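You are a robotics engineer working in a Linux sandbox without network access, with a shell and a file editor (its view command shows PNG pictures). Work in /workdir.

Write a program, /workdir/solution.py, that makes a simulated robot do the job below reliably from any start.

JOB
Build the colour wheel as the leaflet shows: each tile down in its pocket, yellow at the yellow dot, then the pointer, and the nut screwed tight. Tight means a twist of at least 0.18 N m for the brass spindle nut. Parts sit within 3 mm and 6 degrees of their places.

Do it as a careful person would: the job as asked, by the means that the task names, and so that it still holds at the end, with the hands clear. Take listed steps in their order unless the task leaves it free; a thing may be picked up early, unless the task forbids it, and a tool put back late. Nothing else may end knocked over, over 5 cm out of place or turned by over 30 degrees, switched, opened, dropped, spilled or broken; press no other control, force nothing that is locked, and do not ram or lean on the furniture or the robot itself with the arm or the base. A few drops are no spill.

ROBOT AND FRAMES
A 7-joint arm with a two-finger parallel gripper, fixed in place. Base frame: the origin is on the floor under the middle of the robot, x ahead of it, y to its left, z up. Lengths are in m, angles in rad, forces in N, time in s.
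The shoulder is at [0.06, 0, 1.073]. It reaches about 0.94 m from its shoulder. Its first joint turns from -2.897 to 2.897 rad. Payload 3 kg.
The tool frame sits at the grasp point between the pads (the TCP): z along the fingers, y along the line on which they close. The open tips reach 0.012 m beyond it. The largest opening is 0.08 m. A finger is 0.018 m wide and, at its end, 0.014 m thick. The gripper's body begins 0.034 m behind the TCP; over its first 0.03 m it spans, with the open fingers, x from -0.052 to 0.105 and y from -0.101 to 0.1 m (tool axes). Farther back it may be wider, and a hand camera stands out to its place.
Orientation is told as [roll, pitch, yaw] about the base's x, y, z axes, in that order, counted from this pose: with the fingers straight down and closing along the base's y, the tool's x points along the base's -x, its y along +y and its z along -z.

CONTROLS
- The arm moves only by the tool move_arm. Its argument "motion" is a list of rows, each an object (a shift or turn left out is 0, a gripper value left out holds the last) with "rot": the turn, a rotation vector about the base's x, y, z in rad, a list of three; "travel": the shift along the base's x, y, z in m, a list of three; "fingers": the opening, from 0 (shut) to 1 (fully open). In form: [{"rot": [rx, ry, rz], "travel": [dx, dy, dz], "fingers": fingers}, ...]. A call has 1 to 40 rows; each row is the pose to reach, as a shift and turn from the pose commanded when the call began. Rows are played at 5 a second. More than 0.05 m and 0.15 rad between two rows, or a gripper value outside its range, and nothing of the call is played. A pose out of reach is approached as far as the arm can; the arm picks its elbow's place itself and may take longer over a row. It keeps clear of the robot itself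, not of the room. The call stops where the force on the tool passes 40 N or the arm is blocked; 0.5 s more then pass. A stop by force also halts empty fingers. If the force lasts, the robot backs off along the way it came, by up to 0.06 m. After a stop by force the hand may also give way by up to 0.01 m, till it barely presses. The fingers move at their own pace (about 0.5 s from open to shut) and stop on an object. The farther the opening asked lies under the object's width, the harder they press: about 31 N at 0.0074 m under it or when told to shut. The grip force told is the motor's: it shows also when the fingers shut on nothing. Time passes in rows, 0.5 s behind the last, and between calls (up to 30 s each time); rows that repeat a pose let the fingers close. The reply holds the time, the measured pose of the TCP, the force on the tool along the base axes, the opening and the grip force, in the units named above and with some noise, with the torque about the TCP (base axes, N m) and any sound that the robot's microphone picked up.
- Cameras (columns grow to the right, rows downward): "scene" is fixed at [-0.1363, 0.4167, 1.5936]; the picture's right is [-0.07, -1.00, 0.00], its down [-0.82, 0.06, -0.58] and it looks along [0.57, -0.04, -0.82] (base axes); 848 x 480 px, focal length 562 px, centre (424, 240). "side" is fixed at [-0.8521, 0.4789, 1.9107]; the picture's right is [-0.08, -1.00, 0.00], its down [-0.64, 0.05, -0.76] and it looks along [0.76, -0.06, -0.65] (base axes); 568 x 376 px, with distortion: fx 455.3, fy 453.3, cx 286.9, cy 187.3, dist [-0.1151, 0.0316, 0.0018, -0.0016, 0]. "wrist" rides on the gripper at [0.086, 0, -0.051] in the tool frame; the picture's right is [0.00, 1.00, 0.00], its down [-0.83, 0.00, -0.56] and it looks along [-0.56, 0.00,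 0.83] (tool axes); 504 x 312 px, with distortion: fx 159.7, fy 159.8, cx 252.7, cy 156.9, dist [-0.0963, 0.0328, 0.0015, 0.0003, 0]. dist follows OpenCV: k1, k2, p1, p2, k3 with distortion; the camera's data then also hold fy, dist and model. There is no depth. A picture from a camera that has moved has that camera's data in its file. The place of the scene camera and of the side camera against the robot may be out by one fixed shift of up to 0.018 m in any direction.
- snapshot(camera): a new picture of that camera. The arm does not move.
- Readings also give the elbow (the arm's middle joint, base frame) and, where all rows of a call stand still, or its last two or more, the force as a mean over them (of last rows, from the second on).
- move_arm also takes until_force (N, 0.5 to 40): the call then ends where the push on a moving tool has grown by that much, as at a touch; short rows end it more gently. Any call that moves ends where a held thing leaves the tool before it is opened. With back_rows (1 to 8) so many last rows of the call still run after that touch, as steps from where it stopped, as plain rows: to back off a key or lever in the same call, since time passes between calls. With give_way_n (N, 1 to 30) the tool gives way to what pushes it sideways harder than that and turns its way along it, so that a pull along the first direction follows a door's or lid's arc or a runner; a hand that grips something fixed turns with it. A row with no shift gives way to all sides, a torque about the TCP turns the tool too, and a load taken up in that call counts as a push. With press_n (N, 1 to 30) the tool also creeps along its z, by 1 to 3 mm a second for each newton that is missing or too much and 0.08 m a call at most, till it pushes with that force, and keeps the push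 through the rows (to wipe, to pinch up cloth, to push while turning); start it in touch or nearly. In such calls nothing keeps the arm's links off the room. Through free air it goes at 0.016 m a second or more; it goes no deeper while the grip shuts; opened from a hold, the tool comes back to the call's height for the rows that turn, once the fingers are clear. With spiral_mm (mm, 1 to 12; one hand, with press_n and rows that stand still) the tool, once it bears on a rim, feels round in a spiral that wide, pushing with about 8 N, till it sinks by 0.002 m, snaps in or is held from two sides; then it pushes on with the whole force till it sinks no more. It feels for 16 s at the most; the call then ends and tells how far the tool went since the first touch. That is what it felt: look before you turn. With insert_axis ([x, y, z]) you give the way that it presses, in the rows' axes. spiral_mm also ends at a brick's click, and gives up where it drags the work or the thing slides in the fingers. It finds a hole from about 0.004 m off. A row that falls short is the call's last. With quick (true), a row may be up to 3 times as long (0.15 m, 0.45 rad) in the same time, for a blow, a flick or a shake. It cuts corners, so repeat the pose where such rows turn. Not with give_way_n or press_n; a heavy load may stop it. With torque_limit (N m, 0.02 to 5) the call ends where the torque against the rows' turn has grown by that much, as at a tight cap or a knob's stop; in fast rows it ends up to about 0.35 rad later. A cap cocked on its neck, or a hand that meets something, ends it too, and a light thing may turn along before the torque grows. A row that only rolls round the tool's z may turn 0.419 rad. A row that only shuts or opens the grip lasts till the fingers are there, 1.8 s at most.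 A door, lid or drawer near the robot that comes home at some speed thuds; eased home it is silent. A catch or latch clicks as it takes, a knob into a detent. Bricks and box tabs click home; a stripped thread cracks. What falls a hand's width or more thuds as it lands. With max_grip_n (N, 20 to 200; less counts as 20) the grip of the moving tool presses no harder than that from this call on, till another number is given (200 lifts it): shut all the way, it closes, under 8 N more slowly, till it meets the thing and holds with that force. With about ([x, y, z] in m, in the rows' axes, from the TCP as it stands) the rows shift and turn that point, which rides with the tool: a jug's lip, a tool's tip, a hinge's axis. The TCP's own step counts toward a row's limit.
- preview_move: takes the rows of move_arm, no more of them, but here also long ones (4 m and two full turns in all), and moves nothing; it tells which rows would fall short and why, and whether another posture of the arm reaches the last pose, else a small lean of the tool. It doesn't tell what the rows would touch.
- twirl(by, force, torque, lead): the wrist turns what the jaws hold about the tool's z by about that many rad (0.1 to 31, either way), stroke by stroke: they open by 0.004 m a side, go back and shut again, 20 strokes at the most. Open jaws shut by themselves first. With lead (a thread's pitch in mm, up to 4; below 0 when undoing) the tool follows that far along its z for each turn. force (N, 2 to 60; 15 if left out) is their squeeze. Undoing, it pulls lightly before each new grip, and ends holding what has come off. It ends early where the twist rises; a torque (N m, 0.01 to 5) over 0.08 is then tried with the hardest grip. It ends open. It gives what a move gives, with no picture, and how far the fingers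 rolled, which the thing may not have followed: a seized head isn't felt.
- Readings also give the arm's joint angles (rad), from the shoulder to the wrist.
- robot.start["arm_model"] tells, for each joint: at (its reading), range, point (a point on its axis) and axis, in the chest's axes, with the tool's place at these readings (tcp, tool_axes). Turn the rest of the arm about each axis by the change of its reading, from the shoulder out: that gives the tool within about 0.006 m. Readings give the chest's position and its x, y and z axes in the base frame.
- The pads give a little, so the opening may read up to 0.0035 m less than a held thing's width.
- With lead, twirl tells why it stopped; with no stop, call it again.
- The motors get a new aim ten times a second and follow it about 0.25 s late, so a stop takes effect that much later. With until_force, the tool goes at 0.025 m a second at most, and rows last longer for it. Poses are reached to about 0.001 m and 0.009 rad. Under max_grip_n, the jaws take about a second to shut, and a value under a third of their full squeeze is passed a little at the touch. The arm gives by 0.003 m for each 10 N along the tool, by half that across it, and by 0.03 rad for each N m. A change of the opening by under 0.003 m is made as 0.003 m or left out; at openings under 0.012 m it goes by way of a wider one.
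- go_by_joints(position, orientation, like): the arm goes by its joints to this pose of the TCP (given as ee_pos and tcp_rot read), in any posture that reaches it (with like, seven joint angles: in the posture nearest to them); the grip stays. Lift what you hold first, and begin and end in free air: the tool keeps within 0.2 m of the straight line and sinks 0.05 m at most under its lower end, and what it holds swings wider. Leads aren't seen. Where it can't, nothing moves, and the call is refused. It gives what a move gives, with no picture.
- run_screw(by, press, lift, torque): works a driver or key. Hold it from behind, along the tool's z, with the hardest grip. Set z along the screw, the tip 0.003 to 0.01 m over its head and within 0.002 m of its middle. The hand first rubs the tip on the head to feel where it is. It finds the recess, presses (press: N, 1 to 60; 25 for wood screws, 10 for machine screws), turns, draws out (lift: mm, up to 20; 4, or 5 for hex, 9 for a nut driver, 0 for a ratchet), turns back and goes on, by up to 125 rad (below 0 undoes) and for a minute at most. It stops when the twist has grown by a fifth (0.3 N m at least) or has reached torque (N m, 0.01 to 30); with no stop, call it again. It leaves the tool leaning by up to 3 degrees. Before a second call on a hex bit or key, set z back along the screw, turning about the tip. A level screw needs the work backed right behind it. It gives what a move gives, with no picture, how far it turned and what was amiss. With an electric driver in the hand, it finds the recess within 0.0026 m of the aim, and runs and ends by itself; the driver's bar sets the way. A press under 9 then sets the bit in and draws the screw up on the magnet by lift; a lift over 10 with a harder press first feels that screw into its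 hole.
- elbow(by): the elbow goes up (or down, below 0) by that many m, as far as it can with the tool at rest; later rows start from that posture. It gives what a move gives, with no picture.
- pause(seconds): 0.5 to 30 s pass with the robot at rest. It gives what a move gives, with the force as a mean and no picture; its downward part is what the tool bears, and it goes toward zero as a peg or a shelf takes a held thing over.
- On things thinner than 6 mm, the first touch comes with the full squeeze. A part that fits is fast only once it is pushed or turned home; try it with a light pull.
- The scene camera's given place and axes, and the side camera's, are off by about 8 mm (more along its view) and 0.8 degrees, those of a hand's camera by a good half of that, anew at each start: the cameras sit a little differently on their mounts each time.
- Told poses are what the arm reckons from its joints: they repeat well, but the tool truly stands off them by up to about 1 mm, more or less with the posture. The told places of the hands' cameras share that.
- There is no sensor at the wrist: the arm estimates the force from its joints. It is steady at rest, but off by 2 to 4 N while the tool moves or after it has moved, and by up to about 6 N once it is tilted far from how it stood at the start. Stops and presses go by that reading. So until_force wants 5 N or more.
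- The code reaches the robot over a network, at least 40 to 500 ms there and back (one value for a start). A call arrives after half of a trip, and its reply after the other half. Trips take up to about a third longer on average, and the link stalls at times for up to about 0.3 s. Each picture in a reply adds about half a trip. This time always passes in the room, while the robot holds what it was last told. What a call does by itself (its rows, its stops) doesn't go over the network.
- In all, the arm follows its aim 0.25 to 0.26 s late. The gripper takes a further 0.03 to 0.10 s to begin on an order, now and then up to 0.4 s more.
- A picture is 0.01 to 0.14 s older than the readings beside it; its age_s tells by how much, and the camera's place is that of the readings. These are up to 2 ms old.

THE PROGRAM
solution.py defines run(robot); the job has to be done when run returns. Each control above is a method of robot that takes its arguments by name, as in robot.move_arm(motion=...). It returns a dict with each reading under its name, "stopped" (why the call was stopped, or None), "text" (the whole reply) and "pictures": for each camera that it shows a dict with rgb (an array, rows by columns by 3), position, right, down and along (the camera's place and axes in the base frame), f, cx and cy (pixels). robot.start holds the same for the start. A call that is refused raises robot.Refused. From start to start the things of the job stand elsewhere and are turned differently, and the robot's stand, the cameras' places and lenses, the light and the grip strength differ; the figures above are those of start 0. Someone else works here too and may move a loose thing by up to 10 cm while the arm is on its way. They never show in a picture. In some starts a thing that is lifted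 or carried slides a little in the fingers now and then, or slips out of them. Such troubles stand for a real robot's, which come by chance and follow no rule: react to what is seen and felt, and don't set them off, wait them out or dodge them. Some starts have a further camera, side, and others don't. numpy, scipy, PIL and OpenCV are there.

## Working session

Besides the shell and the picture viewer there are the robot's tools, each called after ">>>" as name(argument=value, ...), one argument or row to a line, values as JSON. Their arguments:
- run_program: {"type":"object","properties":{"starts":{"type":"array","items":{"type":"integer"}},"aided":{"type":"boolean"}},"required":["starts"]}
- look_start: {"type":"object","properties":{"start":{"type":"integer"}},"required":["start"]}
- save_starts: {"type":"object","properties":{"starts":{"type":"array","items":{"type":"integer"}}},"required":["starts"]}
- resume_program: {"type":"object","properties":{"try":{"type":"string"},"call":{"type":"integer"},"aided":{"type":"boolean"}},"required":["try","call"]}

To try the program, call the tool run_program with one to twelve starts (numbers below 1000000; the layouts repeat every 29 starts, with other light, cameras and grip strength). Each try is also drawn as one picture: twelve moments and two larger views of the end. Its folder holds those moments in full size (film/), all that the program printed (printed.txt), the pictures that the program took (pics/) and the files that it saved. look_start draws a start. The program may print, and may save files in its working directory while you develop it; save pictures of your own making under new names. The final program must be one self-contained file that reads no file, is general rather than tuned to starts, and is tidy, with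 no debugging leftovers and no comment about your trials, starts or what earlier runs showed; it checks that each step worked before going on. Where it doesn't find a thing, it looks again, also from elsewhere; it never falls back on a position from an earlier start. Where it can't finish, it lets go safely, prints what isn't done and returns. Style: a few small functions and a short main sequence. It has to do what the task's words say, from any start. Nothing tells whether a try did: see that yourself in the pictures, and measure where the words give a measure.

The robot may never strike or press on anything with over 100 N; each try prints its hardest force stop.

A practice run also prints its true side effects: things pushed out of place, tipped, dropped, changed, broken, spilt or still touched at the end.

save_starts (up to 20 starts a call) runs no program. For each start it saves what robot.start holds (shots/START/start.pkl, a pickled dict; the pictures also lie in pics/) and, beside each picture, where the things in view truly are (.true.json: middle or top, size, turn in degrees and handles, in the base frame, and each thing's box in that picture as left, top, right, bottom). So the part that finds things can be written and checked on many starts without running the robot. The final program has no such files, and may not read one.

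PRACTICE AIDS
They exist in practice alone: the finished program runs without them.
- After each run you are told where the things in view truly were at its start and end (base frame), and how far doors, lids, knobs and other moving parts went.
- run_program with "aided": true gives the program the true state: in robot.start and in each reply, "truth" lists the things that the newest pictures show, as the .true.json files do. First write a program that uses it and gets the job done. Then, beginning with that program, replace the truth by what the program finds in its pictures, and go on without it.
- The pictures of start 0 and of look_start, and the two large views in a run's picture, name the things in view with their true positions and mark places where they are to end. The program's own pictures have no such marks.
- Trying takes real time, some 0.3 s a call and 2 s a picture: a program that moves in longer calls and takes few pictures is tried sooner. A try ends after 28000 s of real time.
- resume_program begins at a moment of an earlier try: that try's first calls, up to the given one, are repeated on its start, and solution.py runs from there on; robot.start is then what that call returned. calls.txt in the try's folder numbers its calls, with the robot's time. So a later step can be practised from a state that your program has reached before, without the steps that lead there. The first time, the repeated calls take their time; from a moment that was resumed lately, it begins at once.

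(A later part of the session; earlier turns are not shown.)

View /workdir/v/a.png

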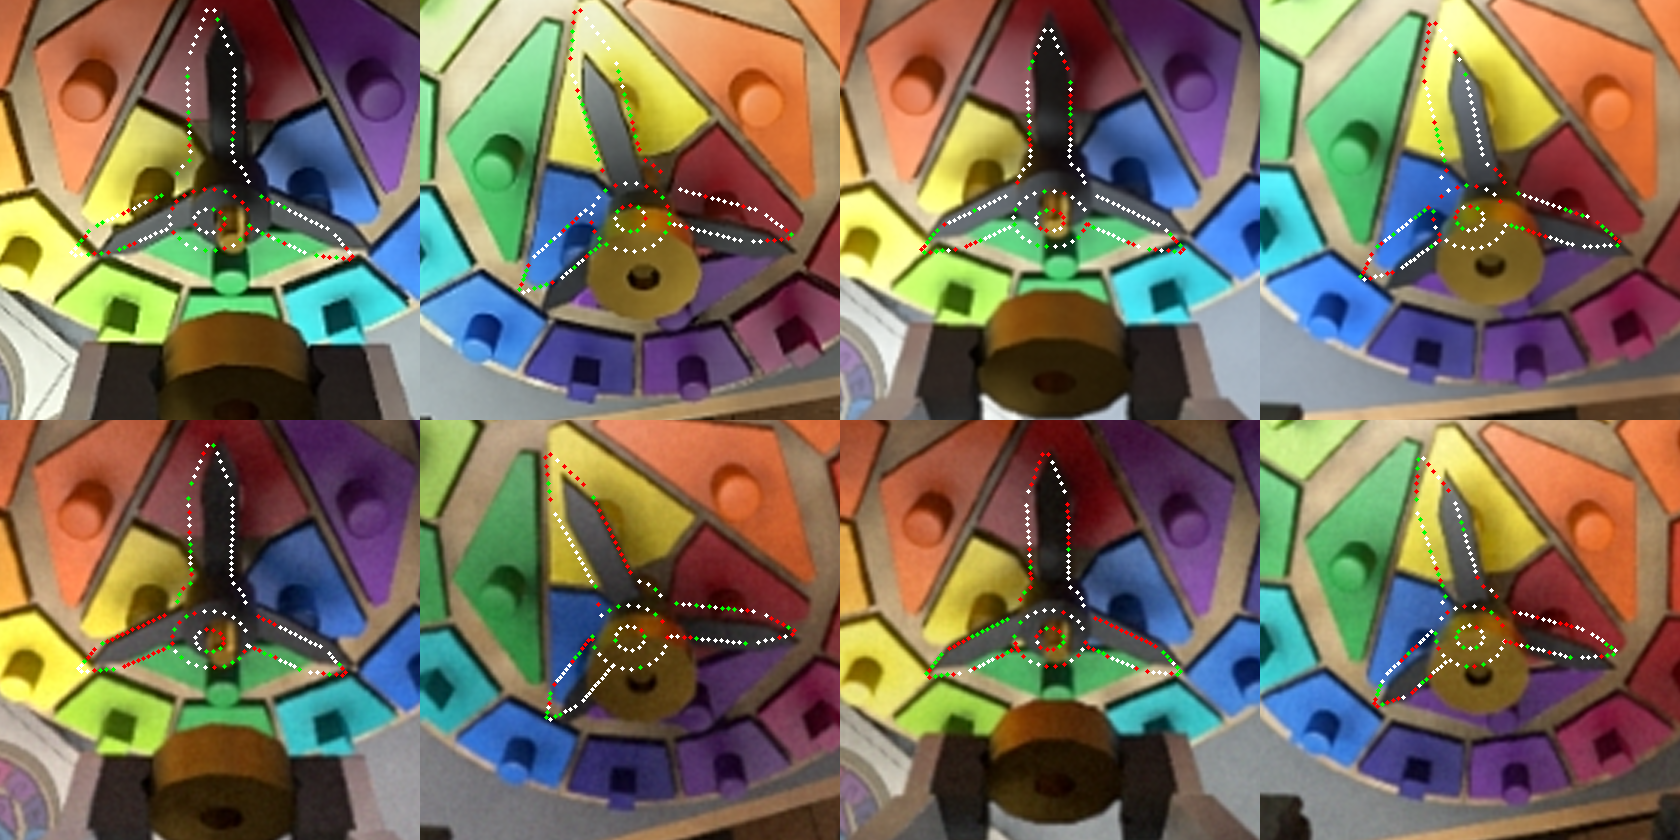

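```bash
cd /workdir; cat src/a_geometry.py src/b_vision.py
```

```text
"""Builds the colour wheel: kites, triangles, ring tiles, then the pointer and the nut.

Things are found by matching their outlines in the pictures and are then measured by fitting
their edges. Poses are 4x4 matrices. A stance is the tool's [x, y, z, roll, pitch, yaw], with
the yaw unwrapped so that it also tells how far the wrist is wound.
"""
import itertools
from dataclasses import dataclass, field

import cv2
import numpy as np
from scipy.ndimage import binary_erosion, label
from scipy.optimize import linear_sum_assignment
from scipy.spatial import Delaunay, cKDTree
from scipy.spatial.transform import Rotation

MM = 0.001
DEG = np.pi / 180
UP = np.array([0.0, 0.0, 1.0])
BENCH_HEIGHT = 0.74  # a first guess only: the hand camera measures it


class Trouble(Exception):
    """A step did not work out."""


# ---------------------------------------------------------------- geometry

def frame(x=0.0, y=0.0, z=0.0, roll=0.0, pitch=0.0, yaw=0.0):
    pose = np.eye(4)
    pose[:3, :3] = Rotation.from_euler("xyz", [roll, pitch, yaw]).as_matrix()
    pose[:3, 3] = x, y, z
    return pose


def apply(pose, points):
    return points @ pose[:3, :3].T + pose[:3, 3]


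def inverse(pose):
    return np.linalg.inv(pose)


def heading(pose):
    return np.arctan2(pose[1, 0], pose[0, 0])


def tilt(pose):
    return np.arccos(np.clip(pose[2, 2], -1, 1))


def wrap(angle, period=2 * np.pi):
    return (angle + period / 2) % period - period / 2


def distance(a, b):
    """The horizontal distance between two poses."""
    return np.linalg.norm(a[:2, 3] - b[:2, 3])


def unit(vectors):
    return vectors / (np.linalg.norm(vectors, axis=-1, keepdims=True) + 1e-12)


def turned(outline, angle):
    return outline @ frame(yaw=angle)[:2, :2].T


def polygon(radius, sides=24, phase=0.0):
    angles = phase + np.arange(sides) * 2 * np.pi / sides
    return radius * np.c_[np.cos(angles), np.sin(angles)]


def mirrored(*corners_mm):
    """The anticlockwise outline whose left half has these corners."""
    half = np.array(corners_mm, float) * MM
    return np.r_[half * [1, -1], half[::-1][half[::-1, 1] > 0]]


def side_lines(outline):
    """Outward normals and offsets of the sides of an anticlockwise outline."""
    along = np.roll(outline, -1, 0) - outline
    normals = unit(np.c_[along[:, 1], -along[:, 0]])
    return normals, (normals * outline).sum(1)


def inset(outline, margin):
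    normals, offsets = side_lines(outline)
    return np.array([np.linalg.solve(normals[[i - 1, i]], offsets[[i - 1, i]] - margin)
                     for i in range(len(outline))])


def rim(outline, z, rise=0.0, wall=False, spacing=2 * MM):
    """Edge samples round an outline: rows of point, face normal, face height and wall flag.

    The face runs `rise` up from the edge. A wall is a pocket's side: it looks inward and is dark.
    """
    rows = []
    for start, end, normal in zip(outline, np.roll(outline, -1, 0), side_lines(outline)[0]):
        count = max(1, int(np.linalg.norm(end - start) / spacing) - 1)
        for share in np.arange(1, count + 1) / (count + 1):
            rows.append([*(start + share * (end - start)), z, *(-normal if wall else normal), 0, rise, wall])
    return np.array(rows)


class Prism:
    """An upright convex solid."""

    def __init__(self, outline, low, high):
        self.outline, self.low, self.high = outline, low, high
        normals, offsets = side_lines(outline)
        self.normals = np.r_[np.c_[normals, np.zeros(len(outline))], [UP, -UP]]
        self.offsets = np.r_[offsets, high, -low]

    def edges(self):
        height = self.high - self.low
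        return np.r_[rim(self.outline, self.high, -height), rim(self.outline, self.low, height)]

    def corners(self):
        return np.array([[x, y, z] for x, y in self.outline for z in (self.low, self.high)])

    def hides(self, points, eye, margin=-0.05 * MM):
        """Which lines of sight from the points to the eye pass through the solid."""
        room = self.offsets + margin - points @ self.normals.T
        rate = (eye - points) @ self.normals.T + 1e-12
        enter = np.where(rate < 0, room / rate, 0).max(1)
        leave = np.where(rate > 0, room / rate, 1).min(1)
        return np.maximum(enter, 0) < leave


# ---------------------------------------------------------------- the kit

TILE_TOP, KNOB_TOP, TILE_PLAY = 12 * MM, 27.8 * MM, 0.7 * MM
TRAY_RADIUS, TRAY_TOP, POCKET_FLOOR = 120.7 * MM, 29.2 * MM, 22.2 * MM
SPINDLE_SHOULDER, SPINDLE_TOP = 53.6 * MM, 81 * MM
HUB_TOP, NUT_TOP, THREAD_LENGTH, THREAD_PITCH_MM = 16.6 * MM, 15.6 * MM, 7.3 * MM, 1.25

# Each pocket as it lies along the tray's x axis, and how far out its tile's knob stands.
POCKETS = {"kite": (mirrored((9.4, 13.4), (18.3, 28.8), (62.6, 3.2)), 30.3 * MM),
           "triangle": (mirrored((36.9, 45.6), (43.0, 45.6), (69.4, 0)), 48.5 * MM),
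           "ring": (mirrored((72.4, 17.9), (109.0, 27.7), (112.1, 9.7)), 93.3 * MM)}

# Colour: its hue, and its place on the wheel in degrees anticlockwise from the yellow dot.
COLOURS = {"yellow": (56, 0), "lime": (81, 30), "green": (131, 60), "teal": (181, 90),
           "blue": (216, 120), "indigo": (243, 150), "violet": (277, 180), "magenta": (326, 210),
           "red": (359, 240), "vermilion": (8, 270), "orange": (22, 300), "amber": (38, 330)}
BRASS_HUE = 40
PRIMARIES, SECONDARIES = ("yellow", "red", "blue"), ("orange", "violet", "green")
TERTIARIES = ("amber", "vermilion", "magenta", "indigo", "teal", "lime")


@dataclass(eq=False)
class Shape:
    """A kind of thing, with its origin on the bench under its knob or hole."""
    kind: str
    solids: list
    edges: np.ndarray
    key: np.ndarray  # the edge samples at one height by which it is recognised from above
    symmetry: int = 1
    flats: int = 0  # the faces of what the fingers hold; 0 if that is round
    grip_width: float = 0.0
    grip_height: float = KNOB_TOP

    def corners(self):
        return np.vstack([solid.corners() for solid in self.solids])


def tile_shape(kind, square_knob=False):
    pocket, knob_radius = POCKETS[kind]
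    body = Prism(inset(pocket, TILE_PLAY) - [knob_radius, 0], 1.7 * MM, TILE_TOP)
    knob = Prism(polygon(8.4 * MM, 4, 45 * DEG) if square_knob else polygon(6.7 * MM, 16), TILE_TOP, KNOB_TOP)
    return Shape(kind, [body, knob], np.r_[body.edges(), knob.edges()], rim(body.outline, TILE_TOP),
                 flats=4 if square_knob else 0, grip_width=(11.4 if square_knob else 12.7) * MM,
                 grip_height=(29 if kind == "kite" else 27) * MM)  # over a kite the hand has to clear the spindle


def pointer_shape():
    hub = Prism(polygon(10.9 * MM), 0, HUB_TOP)
    arm = mirrored((9.5, 5.9), (40, 5.9), (54.6, 0))
    arms = [Prism(turned(arm, k * 120 * DEG), 0.8 * MM, 3 * MM) for k in range(3)]
    key = np.vstack([rim(a.outline, a.high) for a in arms])
    key = key[np.hypot(key[:, 0], key[:, 1]) > 14 * MM]
    edges = np.vstack([hub.edges(), key, rim(polygon(4.3 * MM, 12), HUB_TOP)])
    return Shape("pointer", [hub, *arms], edges, key, 3, 0, 20.5 * MM, 18 * MM)


def nut_shape():
    body = Prism(polygon(15.05 * MM, 12, 15 * DEG), 4.7 * MM, NUT_TOP)
    hole = rim(polygon(4.1 * MM, 12), NUT_TOP)
    return Shape("nut", [body], np.r_[body.edges(), hole], np.r_[rim(body.outline, NUT_TOP), hole],
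                 12, 12, 28.4 * MM, 17 * MM)


def tray_shape(open_pockets):
    """The tray with the walls of the given pockets, each a kind and an angle."""
    depth, outer = TRAY_TOP - POCKET_FLOOR, rim(polygon(TRAY_RADIUS, 120), TRAY_TOP, spacing=4 * MM)
    edges = [outer]
    for kind, angle in open_pockets:
        outline = turned(POCKETS[kind][0], angle)
        edges += [rim(outline, TRAY_TOP, -depth, True, 4 * MM), rim(outline, POCKET_FLOOR, depth, True, 4 * MM)]
    edges = np.vstack(edges)
    spindle = [Prism(polygon(6.5 * MM, 12), TRAY_TOP, SPINDLE_SHOULDER),
               Prism(polygon(4 * MM, 12), SPINDLE_SHOULDER, SPINDLE_TOP)]
    return Shape("tray", spindle, edges, edges[edges[:, 2] == TRAY_TOP], 3)


@dataclass(eq=False)
class Part:
    name: str
    shape: Shape
    seat: np.ndarray  # where it belongs, in the tray's frame
    step: int  # the step of the leaflet that adds it
    hue: float = None
    pose: np.ndarray = None  # where it was last seen or felt
    lost: bool = True  # whether it has to be looked for
    seated: bool = False
    attempts: int = 0
    tried: list = field(default_factory=list)  # the yaws of the grasps that were tried on it


LAST_TILES, LAST_STEP = 3, 5


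def parts_list():
    """All parts, in the leaflet's order."""
    groups = [("kite", PRIMARIES), ("triangle", SECONDARIES),
              ("ring", PRIMARIES + SECONDARIES), ("ring", TERTIARIES)]
    parts = []
    for step, (kind, colours) in enumerate(groups):
        shape = tile_shape(kind, colours == TERTIARIES)
        for colour in colours:
            hue, angle = COLOURS[colour]
            seat = frame(yaw=angle * DEG) @ frame(POCKETS[kind][1], 0, POCKET_FLOOR)
            parts.append(Part(f"{colour} {kind} tile", shape, seat, step, hue))
    return parts + [Part("pointer", pointer_shape(), frame(z=SPINDLE_SHOULDER), 4),
                    Part("nut", nut_shape(), frame(z=SPINDLE_SHOULDER + HUB_TOP), 5, BRASS_HUE)]


# ---------------------------------------------------------------- pictures

GAMMA = 2.2  # edges are located in linear light, where blur does not shift them
LOW_THING = 45 * MM  # the hand's body passes over things that are lower than this


class View:
    """One picture with its camera. `mount` corrects the told pose of that camera."""

    def __init__(self, picture, mount=np.eye(4), tool=None, opening=0.0):
        self.rgb, self.tool = picture["rgb"], tool
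        self.focus = np.array([picture["f"], picture.get("fy", picture["f"])])
        self.centre = np.array([picture["cx"], picture["cy"]])
        self.lens = np.asarray(picture.get("dist", np.zeros(5)), float)
        self.told = np.eye(4)
        axes = np.c_[picture["right"], picture["down"], picture["along"]]
        self.told[:3, :3], self.told[:3, 3] = Rotation.from_matrix(axes).as_matrix(), picture["position"]
        self.remount(mount)
        self.smooth = cv2.GaussianBlur(cv2.cvtColor(self.rgb.astype(np.float32), cv2.COLOR_RGB2YCrCb), (0, 0), 0.5)
        self.light = cv2.GaussianBlur((self.rgb.astype(np.float32) / 255) ** GAMMA, (0, 0), 0.5)
        self.opening = opening

    def remount(self, mount):
        self.mount, self.pose = mount, self.told @ mount
        self.eye = self.pose[:3, 3]
        self.unblocked = None

    def project(self, points):
        local = (points - self.eye) @ self.pose[:3, :3]
        depth = np.maximum(local[..., 2], 1e-4)
        x, y = np.clip(local[..., 0] / depth, -2.5, 2.5), np.clip(local[..., 1] / depth, -2.5, 2.5)
        k1, k2, p1, p2, k3 = self.lens
        r2 = x * x + y * y
        gain = 1 + r2 * (k1 + r2 * (k2 + r2 * k3))
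        return self.centre + self.focus * np.stack([x * gain + 2 * p1 * x * y + p2 * (r2 + 2 * x * x),
                                                    y * gain + 2 * p2 * x * y + p1 * (r2 + 2 * y * y)], -1)

    def shows(self, pixels):
        """Which pixels lie in the picture and beside the fingers."""
        if self.unblocked is None:
            self.unblocked = np.pad(np.ones(np.subtract(self.rgb.shape[:2], 8), np.uint8), 4)
            for piece in [] if self.tool is None else finger_pieces(self.opening):
                hull = cv2.convexHull(self.project(apply(self.tool, piece)).round().astype(np.int32))
                cv2.fillConvexPoly(self.unblocked, hull, 0)
            self.unblocked = cv2.erode(self.unblocked, np.ones((5, 5), np.uint8))
        index = np.clip(pixels.round().astype(int), 0, np.array(self.rgb.shape[1::-1]) - 1)
        return self.unblocked[index[..., 1], index[..., 0]] > 0


def finger_pieces(opening):
    """The corners of convex pieces that cover the hand, in the tool frame."""
    cuts = [(12, 9, 0, 14), (-8, 9, 0, 16), (-26, 11, 5, 27), (-40, 11, 0, 28)]  # z, half x, inner and outer y
    yield np.array(list(itertools.product((-24, 24), (-102, 102), (-33, -50)))) * MM
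    for side, pair in itertools.product((-1, 1), zip(cuts, cuts[1:])):
        yield np.array([[x * MM, side * (opening / 2 + y * MM), z * MM]
                        for z, half, inner, outer in pair for x in (-half, half) for y in (inner, outer)])


def sample(image, pixels, method=cv2.INTER_LINEAR):
    pixels = pixels.astype(np.float32)
    return cv2.remap(image, pixels[..., 0], pixels[..., 1], method, borderMode=cv2.BORDER_REPLICATE)


def in_sight(view, shape, pose, points, blockers=()):
    """Which of a thing's points are hidden neither by itself, the fingers nor the blockers."""
    world = apply(pose, points)
    clear = view.shows(view.project(world))
    for solid in shape.solids:
        clear &= ~solid.hides(points, apply(inverse(pose), view.eye))
    for other, other_pose in blockers:
        local = inverse(other_pose)
        for solid in other.solids:
            clear &= ~solid.hides(apply(local, world), apply(local, view.eye), 0.8 * MM)
    return clear


def find_edges(view, shape, pose, reach, blockers):
    """For the visible edge samples: their points, image normals, the picture's edges and their weights."""
    edges = shape.edges[in_sight(view, shape, pose, shape.edges[:, :3], blockers)]
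    points, faces, rise, wall = edges[:, :3], edges[:, 3:6], edges[:, 6], edges[:, 7] > 0
    pixels = view.project(apply(pose, points))
    along = unit(view.project(apply(pose, points + 0.1 * MM * np.cross(UP, faces))) - pixels)
    normals = np.c_[-along[:, 1], along[:, 0]]
    width = ((view.project(apply(pose, points + rise[:, None] * UP)) - pixels) * normals).sum(1)
    facing = ((apply(inverse(pose), view.eye) - points) * faces).sum(1) > 0
    thin = facing & (abs(width) < np.where(wall, 2.5, 3))
    keep = np.where(wall, facing & ~thin, ~(thin & (rise < 0)))
    if not keep.any():
        return points[keep], normals[keep], pixels[keep], width[keep]
    # The two edges of a thin dark side blur into one, which lies nearer to the one with more contrast.
    beyond = np.c_[width + 2 * np.sign(width), -2 * np.sign(width)]
    top, ground = sample(view.light, pixels[:, None] + beyond[..., None] * normals[:, None]).transpose(1, 0, 2)
    share = np.clip((top * (top - ground)).sum(1) / (((top - ground) ** 2).sum(1) + 1e-4), 0, 1)
    points = points + np.outer(thin * share * rise, UP)
    points, along, normals, width, wall = (a[keep] for a in (points, along, normals, width, wall))
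    pixels = view.project(apply(pose, points))
    steps = np.arange(-reach - 1, reach + 1.01, 0.25)
    across = pixels[:, None] + steps[:, None] * normals[:, None]
    profile = sum(sample(view.light, across + k * along[:, None], cv2.INTER_CUBIC) for k in (-0.8, 0, 0.8)) / 3
    gain = 255 / GAMMA * (abs(profile.mean(1, keepdims=True)) + 0.005) ** (1 / GAMMA - 1)
    slope, steps = gain * (profile[:, 4:] - profile[:, :-4]), steps[3:-3]
    strength = np.where(wall[:, None], -slope.mean(2) * np.sign(width)[:, None], np.sqrt((slope ** 2).mean(2)))
    before, middle, after = strength[:, :-2], strength[:, 1:-1], strength[:, 2:]
    score = ((middle >= before) & (middle > after)) * middle * np.exp(-0.5 * (steps / reach) ** 2)
    best = np.arange(len(points)), score.argmax(1)
    bend = np.minimum(before[best] - 2 * middle[best] + after[best], -1e-6)
    offset = steps[best[1]] + np.clip(0.125 * (before[best] - after[best]) / bend, -0.25, 0.25)
    return points, normals, pixels + offset[:, None] * normals, np.clip((score[best] - 2.5) / 6, 0, 1)


def fit(shape, pose, views, slack, reaches=(3, 2, 1.5, 1.2), blockers=(), pivot=None, mount_slack=None):
    """Moves a shape till its edges lie on the pictures' edges. Returns the pose and the share that agrees.

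    `slack` is how far the pose may plausibly be off, as x, y, z, roll, pitch, yaw in its own frame
    or in that of `pivot`. With `mount_slack`, the camera's mount is fitted too and the views are corrected.
    """
    pivot = pose if pivot is None else pivot
    local, mount = inverse(pivot) @ pose, views[0].mount
    slack = np.r_[slack, np.zeros(6) if mount_slack is None else mount_slack]
    free, change = np.flatnonzero(slack), np.zeros(12)

    def misses(trial):
        moved = pivot @ frame(*trial[:6]) @ local
        if mount_slack is not None:
            remounted = mount @ frame(*trial[6:])
            for view in views:
                view.remount(remounted)
        return np.concatenate([((view.project(apply(moved, points)) - edge) * normals).sum(1)
                               for view, (points, normals, edge, _) in zip(views, seen)])

    for reach in reaches:
        seen = [find_edges(view, shape, pivot @ frame(*change[:6]) @ local, reach, blockers) for view in views]
        found = np.concatenate([s[3] for s in seen])
        if np.count_nonzero(found) < 12:
            return pose, 0.0
        slopes = np.array([misses(change + 1e-5 * np.eye(12)[i]) for i in free]).T
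        miss, step = misses(change), np.zeros(len(free))
        slopes = (slopes - miss[:, None]) / 1e-5
        for scale in reach * np.array([1, 0.6, 0.4, 0.3, 0.25, 0.25]):
            weights = found / (1 + ((miss + slopes @ step) / scale) ** 2) / (2 * scale) ** 2
            step = -np.linalg.solve((slopes.T * weights) @ slopes + np.diag(slack[free] ** -2.0),
                                    (slopes.T * weights) @ miss + change[free] / slack[free] ** 2)
        change[free] += step
        miss = misses(change)
    return pivot @ frame(*change[:6]) @ local, np.average((found > 0) & (abs(miss) < 0.6), weights=1 + found)


def refit(shape, pose, views, slack, **options):
    """Fits a shape that should be at a pose, and prefers the nearest edges unless farther ones agree better."""
    near, far = (fit(shape, pose, views, slack, reaches, **options) for reaches in ((2, 1.5, 1.2), (5, 3, 2, 1.5, 1.2)))
    return far if far[1] > near[1] + 0.05 else near


def square_grid(plane, half, cell, z=0.0):
    """Points on a square round a frame's z axis; rows run along its y and columns along its x."""
    x, y = np.meshgrid(*[np.arange(-half, half + cell / 2, cell)] * 2)
    return apply(plane, np.dstack([x, y, np.full_like(x, z)]))


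def edge_directions(views, grid):
    """The pictures' edges as they would lie on the grid, each as a vector at twice its angle."""
    total, weight = 0, 1e-6
    for view in views:
        pixels = view.project(grid)
        image = cv2.GaussianBlur(sample(view.smooth, pixels), (0, 0), 0.7)
        slope = cv2.Sobel(image, -1, 1, 0) + 1j * cv2.Sobel(image, -1, 0, 1)
        doubled = (slope ** 2).sum(2)
        sight = view.eye - grid
        worth = view.shows(pixels) * (sight[..., 2] / (sight ** 2).sum(2)) ** 3
        total, weight = total + worth * doubled / (abs(doubled) + 30 ** 2), weight + worth
    return total / weight


def match(shape, views, plane, half, cell=2 * MM, count=1, step=7.5 * DEG):
    """The `count` poses at which a shape standing on a plane best matches the edges, with their scores."""
    size = int(np.hypot(*shape.key[:, :2].T).max() / cell) + 2
    field = edge_directions(views, square_grid(plane, half + size * cell, cell, shape.key[0, 2]))
    parts = [np.ascontiguousarray(p, np.float32) for p in (field.real, field.imag)]
    best = best_yaw = 0
    for yaw in np.arange(0, 2 * np.pi / shape.symmetry - 1e-6, step):
        cells = (turned(shape.key[:, :2], yaw) / cell).round().astype(int) + size
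        kernel = np.zeros((2 * size + 1, 2 * size + 1), complex)
        np.add.at(kernel, (cells[:, 1], cells[:, 0]), ((shape.key[:, 3] + 1j * shape.key[:, 4]) * np.exp(1j * yaw)) ** 2)
        score = (cv2.filter2D(parts[0], -1, kernel.real) + cv2.filter2D(parts[1], -1, kernel.imag)) / len(cells)
        best_yaw, best = np.where(score > best, yaw, best_yaw), np.maximum(score, best)
    best, best_yaw, found = best[size:-size, size:-size].copy(), best_yaw[size:-size, size:-size], []
    for _ in range(count):
        row, column = map(int, np.unravel_index(best.argmax(), best.shape))
        found.append((plane @ frame(column * cell - half, row * cell - half, yaw=best_yaw[row, column]), best[row, column]))
        cv2.circle(best, (column, row), int(22 * MM / cell), 0, -1)
    return found


def colour_at(views, shape, pose, points):
    """Hue, saturation and value of some points of a thing, from the views with the least glare."""
    colours = []
    for view in views:
        clear = points[in_sight(view, shape, pose, points)]
        if len(clear) >= 4:
            colours.append(np.median(sample(view.rgb, view.project(apply(pose, clear))[None])[0], 0))
    if not colours:
        return np.zeros(3)
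    colours.sort(key=lambda rgb: rgb.min() / (rgb.max() + 1))
    rgb = np.median(colours[:(len(colours) + 1) // 2], 0)
    return cv2.cvtColor(np.float32([[rgb / 255]]), cv2.COLOR_RGB2HSV)[0, 0].astype(float)


def top_colour(views, shape, pose):
    body = shape.solids[0]
    return colour_at(views, shape, pose, rim(inset(body.outline, 3 * MM), body.high)[:, :3])


def stereo(first, second, bench, cell=2.5 * MM):
    """Points that stand above the bench, from two pictures taken at one height."""
    base = second.eye - first.eye
    grid = square_grid(frame(*first.eye[:2], bench, yaw=np.arctan2(base[1], base[0])), 0.7, cell)
    pixels = [view.project(grid) for view in (first, second)]
    shown = [view.shows(p).astype(np.uint8) for view, p in zip((first, second), pixels)]
    left, right = [np.pad(sample(view.rgb, p) * s[..., None], ((0, 0), (128, 32), (0, 0)))
                   for view, p, s in zip((first, second), pixels, shown)]
    matcher = cv2.StereoSGBM_create(-32, 160, 5, P1=300, P2=2400, disp12MaxDiff=1, uniquenessRatio=15,
                                    speckleWindowSize=30, speckleRange=2, mode=cv2.STEREO_SGBM_MODE_HH)
    shift = matcher.compute(left, right)[:, 128:-32] / 16
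    inner = [cv2.erode(s, np.ones((7, 7), np.uint8), borderValue=0) > 0 for s in shown]
    rows, columns = np.nonzero(inner[0] & (shift > 1))
    shift = shift[rows, columns]
    share = (shift * cell / (np.linalg.norm(base) + shift * cell))[:, None]
    points = grid[rows, columns] * (1 - share) + first.eye * share
    return points[inner[1][rows, np.maximum(columns - shift.round().astype(int), 0)] & (points[:, 2] > bench + 20 * MM)]


def standing_things(rows_of_views, bench):
    """The points above the bench on which several pairs of pictures agree."""
    clouds = [stereo(*pair, bench) for views in rows_of_views for pair in zip(views, views[1:])]
    points = np.vstack(clouds)
    votes = sum(np.isfinite(cKDTree(cloud).query(points, distance_upper_bound=5 * MM)[0]) for cloud in clouds)
    return points[votes >= np.where(points[:, 2] > bench + LOW_THING, 2, 3)]


def shell(points, bench, cell=6 * MM):
    """Points on the top and the sides of the solid that the given points and all below them form."""
    if not len(points):
        return points
    origin = np.r_[points[:, :2].min(0), bench]
    index = ((points - origin) / cell).round().astype(int)
    counts = np.zeros(index.max(0) + 1)
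    np.add.at(counts, tuple(index.T), 1)
    clusters = label(counts >= 2, np.ones((3, 3, 3)))[0]
    counts *= (clusters > 0) & (np.bincount(clusters.ravel())[clusters] >= 80)  # small clusters are mismatches
    solid = np.cumsum(counts[..., ::-1], 2)[..., ::-1] >= 4
    return origin + cell * np.argwhere(solid & ~binary_erosion(solid) & (np.arange(solid.shape[2]) * cell > 20 * MM))
```

```bash
cd /workdir; cat src/c_arm.py src/d_bench.py
```

```text
# ---------------------------------------------------------------- the arm

SHOULDER = np.array([0.06, 0.0, 1.073])
UPPER_ARM, FOREARM, FOREARM_BEND, WRIST_OFFSET, TOOL_LENGTH = 0.3266, 0.3928, 12.1 * DEG, 0.088, 0.207
FINGERS_DOWN = np.diag([-1.0, 1.0, -1.0, 1.0])
MAX_OPENING = 0.08
WIND_RANGE = (-1.65, 3.3)  # the tool's yaw less the arm's bearing that the last joint allows
TOUCH = 8  # N

# Boxes round the robot, each as its lowest and highest corner in mm.
HAND_BOXES = [((-22, -102, -100), (22, 102, -34)), ((-32, -102, -100), (32, 102, -55)),
              ((-52, -15, -90), (0, 15, -50)), ((0, -15, -100), (105, 15, -45)), ((-45, -90, -160), (45, 45, -100))]
WRIST_BOXES = [((-48, -46, -52), (132, 46, 82))]
FOREARM_BOXES = [((-330, -56, -55), (0, 130, 55)), ((0, 0, -45), (50, 130, 45))]


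def tool_pose(stance):
    return frame(*stance) @ FINGERS_DOWN


def bearing(point):
    return np.arctan2(point[1] - SHOULDER[1], point[0] - SHOULDER[0])


def radius(point):
    return np.linalg.norm(point[:2] - SHOULDER[:2])


def polar_stance(angle, distance_out, z, pitch, wind):
    return np.r_[SHOULDER[:2] + distance_out * np.array([np.cos(angle), np.sin(angle)]), z, 0, pitch, angle + wind]


def stance_of(tool, near_yaw=None):
    """The stance of a tool pose, wound as near to the given yaw as can be, or else within the wrist's range."""
    stance = np.r_[tool[:3, 3], Rotation.from_matrix((tool @ FINGERS_DOWN)[:3, :3]).as_euler("xyz")]
    near_yaw = bearing(stance) + np.mean(WIND_RANGE) if near_yaw is None else near_yaw
    stance[5] = near_yaw + wrap(stance[5] - near_yaw)
    return stance


def raised(stance, by):
    return stance + by * np.eye(6)[2]


def between(start, goal, step):
    """Evenly spaced stances after the start, up to the goal."""
    count = int(max(np.linalg.norm(goal[:3] - start[:3]) / step, abs(goal[3:] - start[3:]).sum() / 0.14)) + 1
    return np.linspace(start, goal, count + 1)[1:]


def links(tool):
    """The frames of the wrist and the forearm with the elbow up, and the reach that is left."""
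    along, flange = tool[:3, 2], tool[:3, 3] - TOOL_LENGTH * tool[:3, 2]
    left = unit(np.cross(UP, flange - SHOULDER))
    hinge = unit(left - along * (left @ along))
    for _ in range(3):
        centre = flange - WRIST_OFFSET * np.cross(along, hinge)
        stretch = np.linalg.norm(centre - SHOULDER)
        dip = np.arccos(min(1, (stretch ** 2 + FOREARM ** 2 - UPPER_ARM ** 2) / (2 * stretch * FOREARM)))
        forearm = Rotation.from_rotvec(left * (dip + FOREARM_BEND)).apply((centre - SHOULDER) / stretch)
        across = np.cross(forearm, along)
        hinge = unit(np.copysign(1, across @ left) * across + 0.2 * (left - along * (left @ along)))
    frames = [np.r_[np.c_[x, hinge, np.cross(x, hinge), centre], [[0, 0, 0, 1]]]
              for x in (np.cross(along, hinge), unit(forearm - hinge * (forearm @ hinge)))]
    return *frames, UPPER_ARM + FOREARM - stretch


def finger_boxes(opening):
    inner = opening / 2 / MM
    for half, thickness, back, tip in ((9, 16, -8, 12), (11, 28, -34, -8)):
        yield (-half, inner, back), (half, inner + thickness, tip)
        yield (-half, -inner - thickness, back), (half, -inner, tip)


def gaps(stance, points, opening, load=None):
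    """How far each point is from the robot and from its load, which is a shape and its pose in the tool frame."""
    tool = tool_pose(stance)
    wrist, forearm, _ = links(tool)
    nearest = np.full(len(points), np.inf)
    for pose, boxes in ((tool, [*HAND_BOXES, *finger_boxes(opening)]), (wrist, WRIST_BOXES), (forearm, FOREARM_BOXES)):
        local = ((points[:, :3] - pose[:3, 3]) @ pose[:3, :3] / MM).T
        for low, high in boxes:
            nearest = np.minimum(nearest, sum((x - np.clip(x, a, b)) ** 2 for x, a, b in zip(local, low, high)))
    nearest = np.sqrt(nearest) * MM
    for solid in load[0].solids if load else ():
        local = apply(inverse(tool @ load[1]), points[:, :3])
        nearest = np.minimum(nearest, (local @ solid.normals.T - solid.offsets).max(1))
    return nearest


def lowest(stance):
    """The height of the lowest corner of the hand's body."""
    corners = np.array([corner for box in HAND_BOXES for corner in itertools.product(*zip(*box))]) * MM
    return apply(tool_pose(stance), corners)[:, 2].min()


def reachable(stance):
    return WIND_RANGE[0] < stance[5] - bearing(stance) < WIND_RANGE[1] and links(tool_pose(stance))[2] > 4 * MM


class Arm:
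    """Keeps the last reading and the last commanded stance."""

    def __init__(self, robot):
        self.robot, self.reading, self.mount = robot, robot.start, np.eye(4)
        self.aim = self.wound_stance()

    def wound_stance(self):
        """The measured stance, with the wrist's winding read from the last joint."""
        return stance_of(self.tool, bearing(self.reading["ee_pos"]) - self.reading["joint angles"][6])

    @property
    def tool(self):
        return tool_pose([*self.reading["ee_pos"], *self.reading["tcp_rot"]])

    @property
    def stance(self):
        return stance_of(self.tool, self.aim[5])

    @property
    def opening(self):
        return self.reading["width"]

    def call(self, control, **arguments):
        try:
            self.reading = getattr(self.robot, control)(**arguments)
        except self.robot.Refused as refusal:
            raise Trouble(f"{control} was refused ({refusal})") from refusal

    def play(self, stances, opening=None, **options):
        """Plays stances as the rows of one call. Returns why it was stopped, if it was."""
        rows, start = [], frame(*self.aim)
        for stance in stances:
            turn = Rotation.from_matrix((frame(*stance) @ inverse(start))[:3, :3]).as_rotvec()
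            rows.append({"travel": (stance[:3] - self.aim[:3]).tolist(), "rot": turn.tolist()})
            if opening is not None:
                rows[-1]["fingers"] = float(np.clip(opening / MAX_OPENING, 0, 1))
        self.call("move_arm", motion=rows, **options)
        self.aim = stances[-1].copy()
        stopped = self.reading["stopped"]
        if stopped and "row's line" in stopped:
            way = unit(self.aim[:3] - start[:3, 3])
            self.aim[:3] += way * (way @ (self.stance - self.aim)[:3])
        elif stopped or "press_n" in options:
            self.aim = self.stance
        return stopped

    def move(self, goal, opening=None, step=0.04, **options):
        """Goes straight to a stance. Returns why it was stopped, if it was."""
        path = between(self.aim, goal, step)
        for leg in np.array_split(path, (len(path) + 19) // 20):
            if self.play(leg, opening, **options):
                return self.reading["stopped"]

    def go(self, goal, opening=None, **options):
        """Moves through free air and makes sure that the tool arrives."""
        stopped = self.move(goal, opening, **options)
        is_free = not stopped and np.linalg.norm(self.reading["force"]) < TOUCH
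        if is_free and (self.elbow_swing() > 0.08 or not self.arrived(goal)):
            self.call("elbow", by=0.1)
            self.aim = self.stance
            stopped = self.move(goal, opening, **options)
        if stopped or not self.arrived(goal):
            self.aim = self.stance
            raise Trouble(f"the arm did not get there ({stopped or 'out of reach'})")

    def elbow_swing(self):
        """How far the elbow has strayed from the upright plane through the shoulder and the wrist."""
        return abs(unit(np.cross(UP, links(self.tool)[0][:3, 3] - SHOULDER)) @ (self.reading["elbow"] - SHOULDER))

    def arrived(self, goal):
        miss = abs(self.stance - goal)
        return miss[:3].max() < 4 * MM and miss[3:].max() < 0.04

    def grip(self, opening):
        self.play([self.aim], opening)

    def twirl(self, by, **options):
        """Turns the nut, clockwise above 0. Returns why it was stopped, if it was."""
        self.call("twirl", by=by, lead=float(np.copysign(THREAD_PITCH_MM, by)), **options)
        self.aim = self.wound_stance()
        return self.reading["stopped"]

    def look(self):
        return View(self.robot.snapshot(camera="wrist")["pictures"]["wrist"], self.mount, self.tool, self.opening)


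# ---------------------------------------------------------------- the bench, and finding things on it

SURVEY_HEIGHT = 0.34
PIN_HEIGHT = 0.1
BERTH = 6 * MM  # the room that the hand leaves to things that are not of the kit
LYING = [3 * MM, 3 * MM, 0, 0, 0, 0.1]  # the slack of a thing that lies flat at a known height
TRAY_SLACK, MOUNT_SLACK = [0.01, 0.01, 0.01, 0, 0, 0.05], [5 * MM] * 3 + [0.01] * 3
ANYHOW = [4 * MM, 4 * MM, 6 * MM, 0.12, 0.12, 0.12]
SPINDLE = np.array([[x, y, z] for x, y in polygon(4 * MM, 8) for z in np.linspace(SPINDLE_SHOULDER, SPINDLE_TOP, 4)])
TRAY_BODY = Shape("tray", [Prism(polygon(TRAY_RADIUS), 0, TRAY_TOP - 1 * MM), *tray_shape([]).solids], None, None)


class Bench:
    """What is known of the bench: the tray, the parts, and whatever else stands there."""

    def __init__(self):
        self.parts, self.tray, self.height = parts_list(), None, BENCH_HEIGHT
        self.others = np.zeros((0, 3))  # points on things that are not of the kit
        self.pins = np.zeros((0, 3))  # where low things could carry pins that are too thin to be seen
        self.area = np.zeros((0, 2))  # places that are known to be on the bench
        self.held = self.grip = None  # the part in the hand, and its pose in the tool frame
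        self.grip_is_sure = False
        self.jaws_middle = 0.0  # where the hand camera sees it, along the tool's y

    def under(self, pose):
        return frame(*pose[:2, 3], self.height)

    def lies_flat(self, part):
        return abs(part.pose[2, 3] - self.height) < 0.1 * MM and tilt(part.pose) < 0.1 * DEG

    def tray_model(self):
        return tray_shape([(p.shape.kind, heading(p.seat)) for p in self.parts
                           if p.shape.kind in POCKETS and not p.seated])

    def seat(self, part):
        part.pose, part.lost, part.seated = self.tray @ part.seat, False, True

    def move_tray(self, pose):
        self.tray = pose
        for part in self.parts:
            if part.seated:
                part.pose = pose @ part.seat

    def loose(self):
        return [p for p in self.parts if not p.seated and p is not self.held]

    def lying(self, but=None):
        return [p for p in self.parts if p.pose is not None and p not in (but, self.held)]

    def blockers(self, near, but=None):
        """The shapes and poses of the parts that may hide things near a pose."""
        return [(p.shape, p.pose) for p in self.lying(but) if distance(p.pose, near) < 0.15]

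    def obstacles(self, but=None, berth=BERTH):
        """Points to keep clear of, with the berth that each needs as a fourth column."""
        groups = [(self.others[self.others[:, 2] > self.height + LOW_THING], berth)]
        groups += [(apply(p.pose, p.shape.corners()), 1.5 * MM) for p in self.lying(but)]
        if self.tray is not None:
            top = rim(polygon(TRAY_RADIUS, 60), TRAY_TOP, spacing=1)[:, :3]
            groups += [(apply(self.tray, top), 1.5 * MM), (apply(self.tray, SPINDLE), 4 * MM)]
        return np.vstack([np.c_[points, np.full(len(points), room)] for points, room in groups])


def survey(arm, bench, centre):
    """Takes two rows of pictures from high above the kit: one on the near side, one on the far side."""
    angle, out, z = bearing(centre), radius(centre), bench.height + SURVEY_HEIGHT
    sweep, rows = np.linspace(0.39, -0.39, 7) / out, []
    for stances in ([polar_stance(angle + a, out - 0.09, z, 0.5, 0) for a in sweep],
                    [polar_stance(angle - 0.85 * a, out + 0.06, z, 0.75, np.pi) for a in sweep]):
        rows.append([])
        for stance in stances:
            travel(arm, bench, stance, 0)
            rows[-1].append(arm.look())
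    return rows


def look_around(arm, bench, spot):
    """Pictures of a spot from three sides, from as near as the hand can safely get."""
    obstacles, angle, views = bench.obstacles(), bearing(spot), []
    for wind in sorted((-1.2, 0.9, 3.0), key=lambda w: abs(angle + w - arm.aim[5])):
        for back, height in itertools.product(np.arange(0.01, 0.2, 0.02), (0.14, 0.17, 0.2)):
            stance = polar_stance(angle, radius(spot) - back, bench.height + height, 0, wind)
            if reachable(stance) and leeway(stance, obstacles, MAX_OPENING).min() > 12 * MM:
                travel(arm, bench, stance, MAX_OPENING)
                views.append(arm.look())
                break
    if not views:
        raise Trouble("the hand camera cannot be brought to look there")
    return views


def sight_tray(robot, bench, attempt):
    """Roughly where the tray is, as a fixed camera sees it."""
    cameras = [name for name in ("scene", "side") if name in robot.start["pictures"]]
    camera = cameras[attempt % len(cameras)]
    view = View(robot.snapshot(camera=camera)["pictures"][camera])
    pose, score = match(bench.tray_model(), [view], frame(0.3, 0, bench.height), 0.7, 3 * MM, step=10 * DEG)[0]
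    if score < 0.3 or not 0.3 < radius(pose[:, 3]) < 0.8:
        raise Trouble(f"the {camera} camera does not show the tray")
    return pose


def calibrate(shape, pose, near_views, high_views):
    """Fits the tray and the hand camera's mount together, and corrects the views. Returns the pose and the mount."""
    views, best = near_views + high_views, (0, None, None)
    for guess in sorted(itertools.product(np.arange(-2, 3) * 7 * MM, repeat=3), key=np.linalg.norm):
        for view in near_views:
            view.remount(frame(*guess))
        fitted, agreement = fit(shape, pose, near_views, TRAY_SLACK, (8, 6, 4, 3, 2), mount_slack=MOUNT_SLACK)
        best = max(best, (agreement, fitted, views[0].mount), key=lambda trial: trial[0])
        if agreement > 0.93:
            break
    if best[0] < 0.75:
        raise Trouble("the tray could not be measured")
    for view in views:
        view.remount(best[2])
    return fit(shape, best[1], views, TRAY_SLACK, mount_slack=MOUNT_SLACK)[0], views[0].mount


def measure_tray(arm, bench, rough, high_views):
    """Measures the tray from four sides, and turns its x axis to the yellow dot. Returns the new pictures."""
    shape = bench.tray_model()
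    pose = match(shape, high_views, bench.under(rough), 0.1, step=3 * DEG)[0][0]
    angle, out, views = bearing(pose[:, 3]), radius(pose[:, 3]), []
    arm.go(polar_stance(angle, out - 0.05, arm.aim[2], 0.45, np.pi))
    for short, height, pitch, wind in ((0.05, 0.19, 0.45, np.pi), (0.03, 0.16, 0, 1.5),
                                       (0.02, 0.16, 0.4, 0), (0.03, 0.16, 0, -1.5)):
        arm.go(polar_stance(angle, out - short, bench.height + height, pitch, wind))
        views.append(arm.look())
    pose, arm.mount = calibrate(shape, pose, views, high_views)
    dot = rim(polygon(6 * MM, 12), POCKET_FLOOR)[:, :3] + [33 * MM, 0, 0]
    hues = np.array([colour_at(views, shape, pose @ frame(yaw=k * 120 * DEG), dot)[0] for k in range(3)])
    wanted = [COLOURS[colour][0] for colour in ("yellow", "blue", "red")]
    errors = [abs(wrap(np.roll(hues, -k) - wanted, 360)).max() for k in range(3)]
    if min(errors) > 35:
        raise Trouble("the tray's dots could not be read")
    bench.tray, bench.height = pose @ frame(yaw=np.argmin(errors) * 120 * DEG), pose[2, 3]
    return views


def track_tray(bench, views, in_hand=()):
    """Measures the tray again, since it is loose."""
    shape, start = bench.tray_model(), bench.tray
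    for _ in range(2):
        pose, agreement = fit(shape, start, views, [2 * MM, 2 * MM, 1 * MM, 0, 0, 0.01],
                              blockers=[*bench.blockers(start), *in_hand])
        if agreement > 0.6:
            return bench.move_tray(pose)
        found = match(shape, views, bench.under(bench.tray), 0.12, step=3 * DEG)[0][0]
        start = bench.under(found) @ frame(yaw=heading(start) + wrap(heading(found) - heading(start), 120 * DEG))
    raise Trouble("the tray is not to be seen where it was")


def colour_error(part, colour):
    """How far a colour is from a part's; over 1 it is not that part's."""
    hue, saturation, value = colour
    if part.hue is None:
        return (saturation * value / 0.25) ** 2
    return (wrap(hue - part.hue, 360) / 20) ** 2 + (saturation < 0.15)


@dataclass
class Sighting:
    kind: str
    pose: np.ndarray
    quality: float
    colour: np.ndarray


def sightings(bench, shape, views, near, half, count):
    """The likely places of a shape that lies flat on the bench."""
    found = []
    for pose, score in match(shape, views, bench.under(near), half, count=count):
        if score > 0.25 and distance(pose, bench.tray) > TRAY_RADIUS:
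            pose, agreement = fit(shape, pose, views, LYING, blockers=[(TRAY_BODY, bench.tray)])
            if agreement > 0.62:
                found.append(Sighting(shape.kind, pose, score * agreement, top_colour(views, shape, pose)))
    return found


def mismatch(part, seen):
    """How badly a sighting suits a part; at 1 it is not that part."""
    if seen.kind != part.shape.kind or not part.lost and distance(seen.pose, part.pose) > 15 * MM:
        return 1
    return min(1, colour_error(part, seen.colour) + 0.3 * part.lost + 0.5 * (1 - seen.quality))


def identify(bench, sets_of_views, near, half, least_quality=0.25):
    """Looks for the lost parts on a square of the bench, and notes where they lie."""
    parts, found = bench.loose(), []
    for _, (first, *rest) in itertools.groupby(parts, lambda p: p.shape.kind):
        for views in sets_of_views:
            found += sightings(bench, first.shape, views, near, half, len(rest) + 7)
    found = [s for s in found if s.quality > least_quality
             and all(s.quality >= other.quality or distance(s.pose, other.pose) > 25 * MM for other in found)]
    costs = np.array([[mismatch(part, seen) for seen in found] for part in parts]).reshape(len(parts), -1)
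    for i, j in zip(*linear_sum_assignment(costs)):
        if costs[i, j] < 1 and parts[i].lost:
            parts[i].pose, parts[i].lost = found[j].pose, False


def can_rest(bench, shape, pose):
    """Whether a pose is free of the bench and of the tray's bottom."""
    corners = apply(pose, shape.corners())
    over_tray = np.linalg.norm(corners[:, :2] - bench.tray[:2, 3], axis=1) < TRAY_RADIUS - 4 * MM
    return (corners[:, 2] > bench.height + over_tray * POCKET_FLOOR - 1 * MM).all()


def find_askew(bench, part, views):
    """Looks near its last place for a part that leans, or lies on other things. Returns its pose or None."""
    shape, blockers = part.shape, bench.blockers(part.pose, part) + [(TRAY_BODY, bench.tray)]
    leans = [(0, 0)] + [(lean * DEG, k * 2 * np.pi / count) for lean, count in ((13, 6), (26, 12)) for k in range(count)]
    guesses = []
    for height, (lean, way) in itertools.product(np.arange(8, 70, 20) * MM, leans):
        plane = bench.under(part.pose) @ frame(z=height, pitch=lean, yaw=way)
        guesses += [(score, pose, view) for view in views[:2] for pose, score in match(shape, [view], plane, 0.06, count=3)
                    if colour_error(part, top_colour([view], shape, pose)) < 0.5]
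    best = (0.62, None)
    for _, pose, view in sorted(guesses, key=lambda guess: -guess[0])[:30]:
        pose = fit(shape, pose, [view], ANYHOW, (4, 3, 2), blockers)[0]
        pose, agreement = fit(shape, pose, views, ANYHOW, (8, 5, 3, 2, 1.5, 1.2), blockers)
        if agreement > best[0] and can_rest(bench, shape, pose) and colour_error(part, top_colour(views, shape, pose)) < 0.5:
            best = agreement, pose
    return best[1]


def possible_pins(bench, cell=6 * MM):
    """Points high over the broad, low things that are not of the kit."""
    tall = bench.others[bench.others[:, 2] > bench.height + LOW_THING, :2]
    places = np.unique((bench.others[:, :2] / cell).round(), axis=0) * cell
    places = places[cKDTree(tall).query(places)[0] > 40 * MM]
    places = places[cKDTree(places).query_ball_point(places, 20 * MM, return_length=True) > 17]
    return np.c_[places, np.full(len(places), bench.height + PIN_HEIGHT)]


def take_stock(bench, rows, more_views=()):
    """Notes from a survey where the loose parts lie and what else stands in the arm's way."""
    identify(bench, [[*rows[0], *rows[1], *more_views]], bench.tray, 0.6)
    if any(part.lost for part in bench.loose()):  # it may be hidden from most sides
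        identify(bench, [pair for row in rows for pair in zip(row, row[1:])], bench.tray, 0.6, least_quality=0.6)
    places = np.array([p.pose[:2, 3] for p in bench.lying()] + list(bench.tray[:2, 3] + polygon(TRAY_RADIUS - 20 * MM, 36)))
    bench.area = np.r_[bench.area, places]
    points = standing_things(rows, bench.height)
    of_the_kit = (cKDTree(places).query(points[:, :2])[0] < 45 * MM) & (points[:, 2] < bench.height + LOW_THING)
    of_the_kit |= np.linalg.norm(points[:, :2] - bench.tray[:2, 3], axis=1) < TRAY_RADIUS
    bench.others = np.r_[bench.others, shell(points[~of_the_kit], bench.height)]
    bench.pins = possible_pins(bench)


def explore(arm, bench):
    """Finds the tray, the parts, and what else stands on the bench."""
    for attempt in range(4):
        try:
            rough = sight_tray(arm.robot, bench, attempt)
            rows = survey(arm, bench, rough[:, 3])
            return take_stock(bench, rows, measure_tray(arm, bench, rough, rows[0] + rows[1]))
        except Trouble as trouble:
            print(f"{trouble}; looking again")
    raise Trouble("the tray was not found")
```

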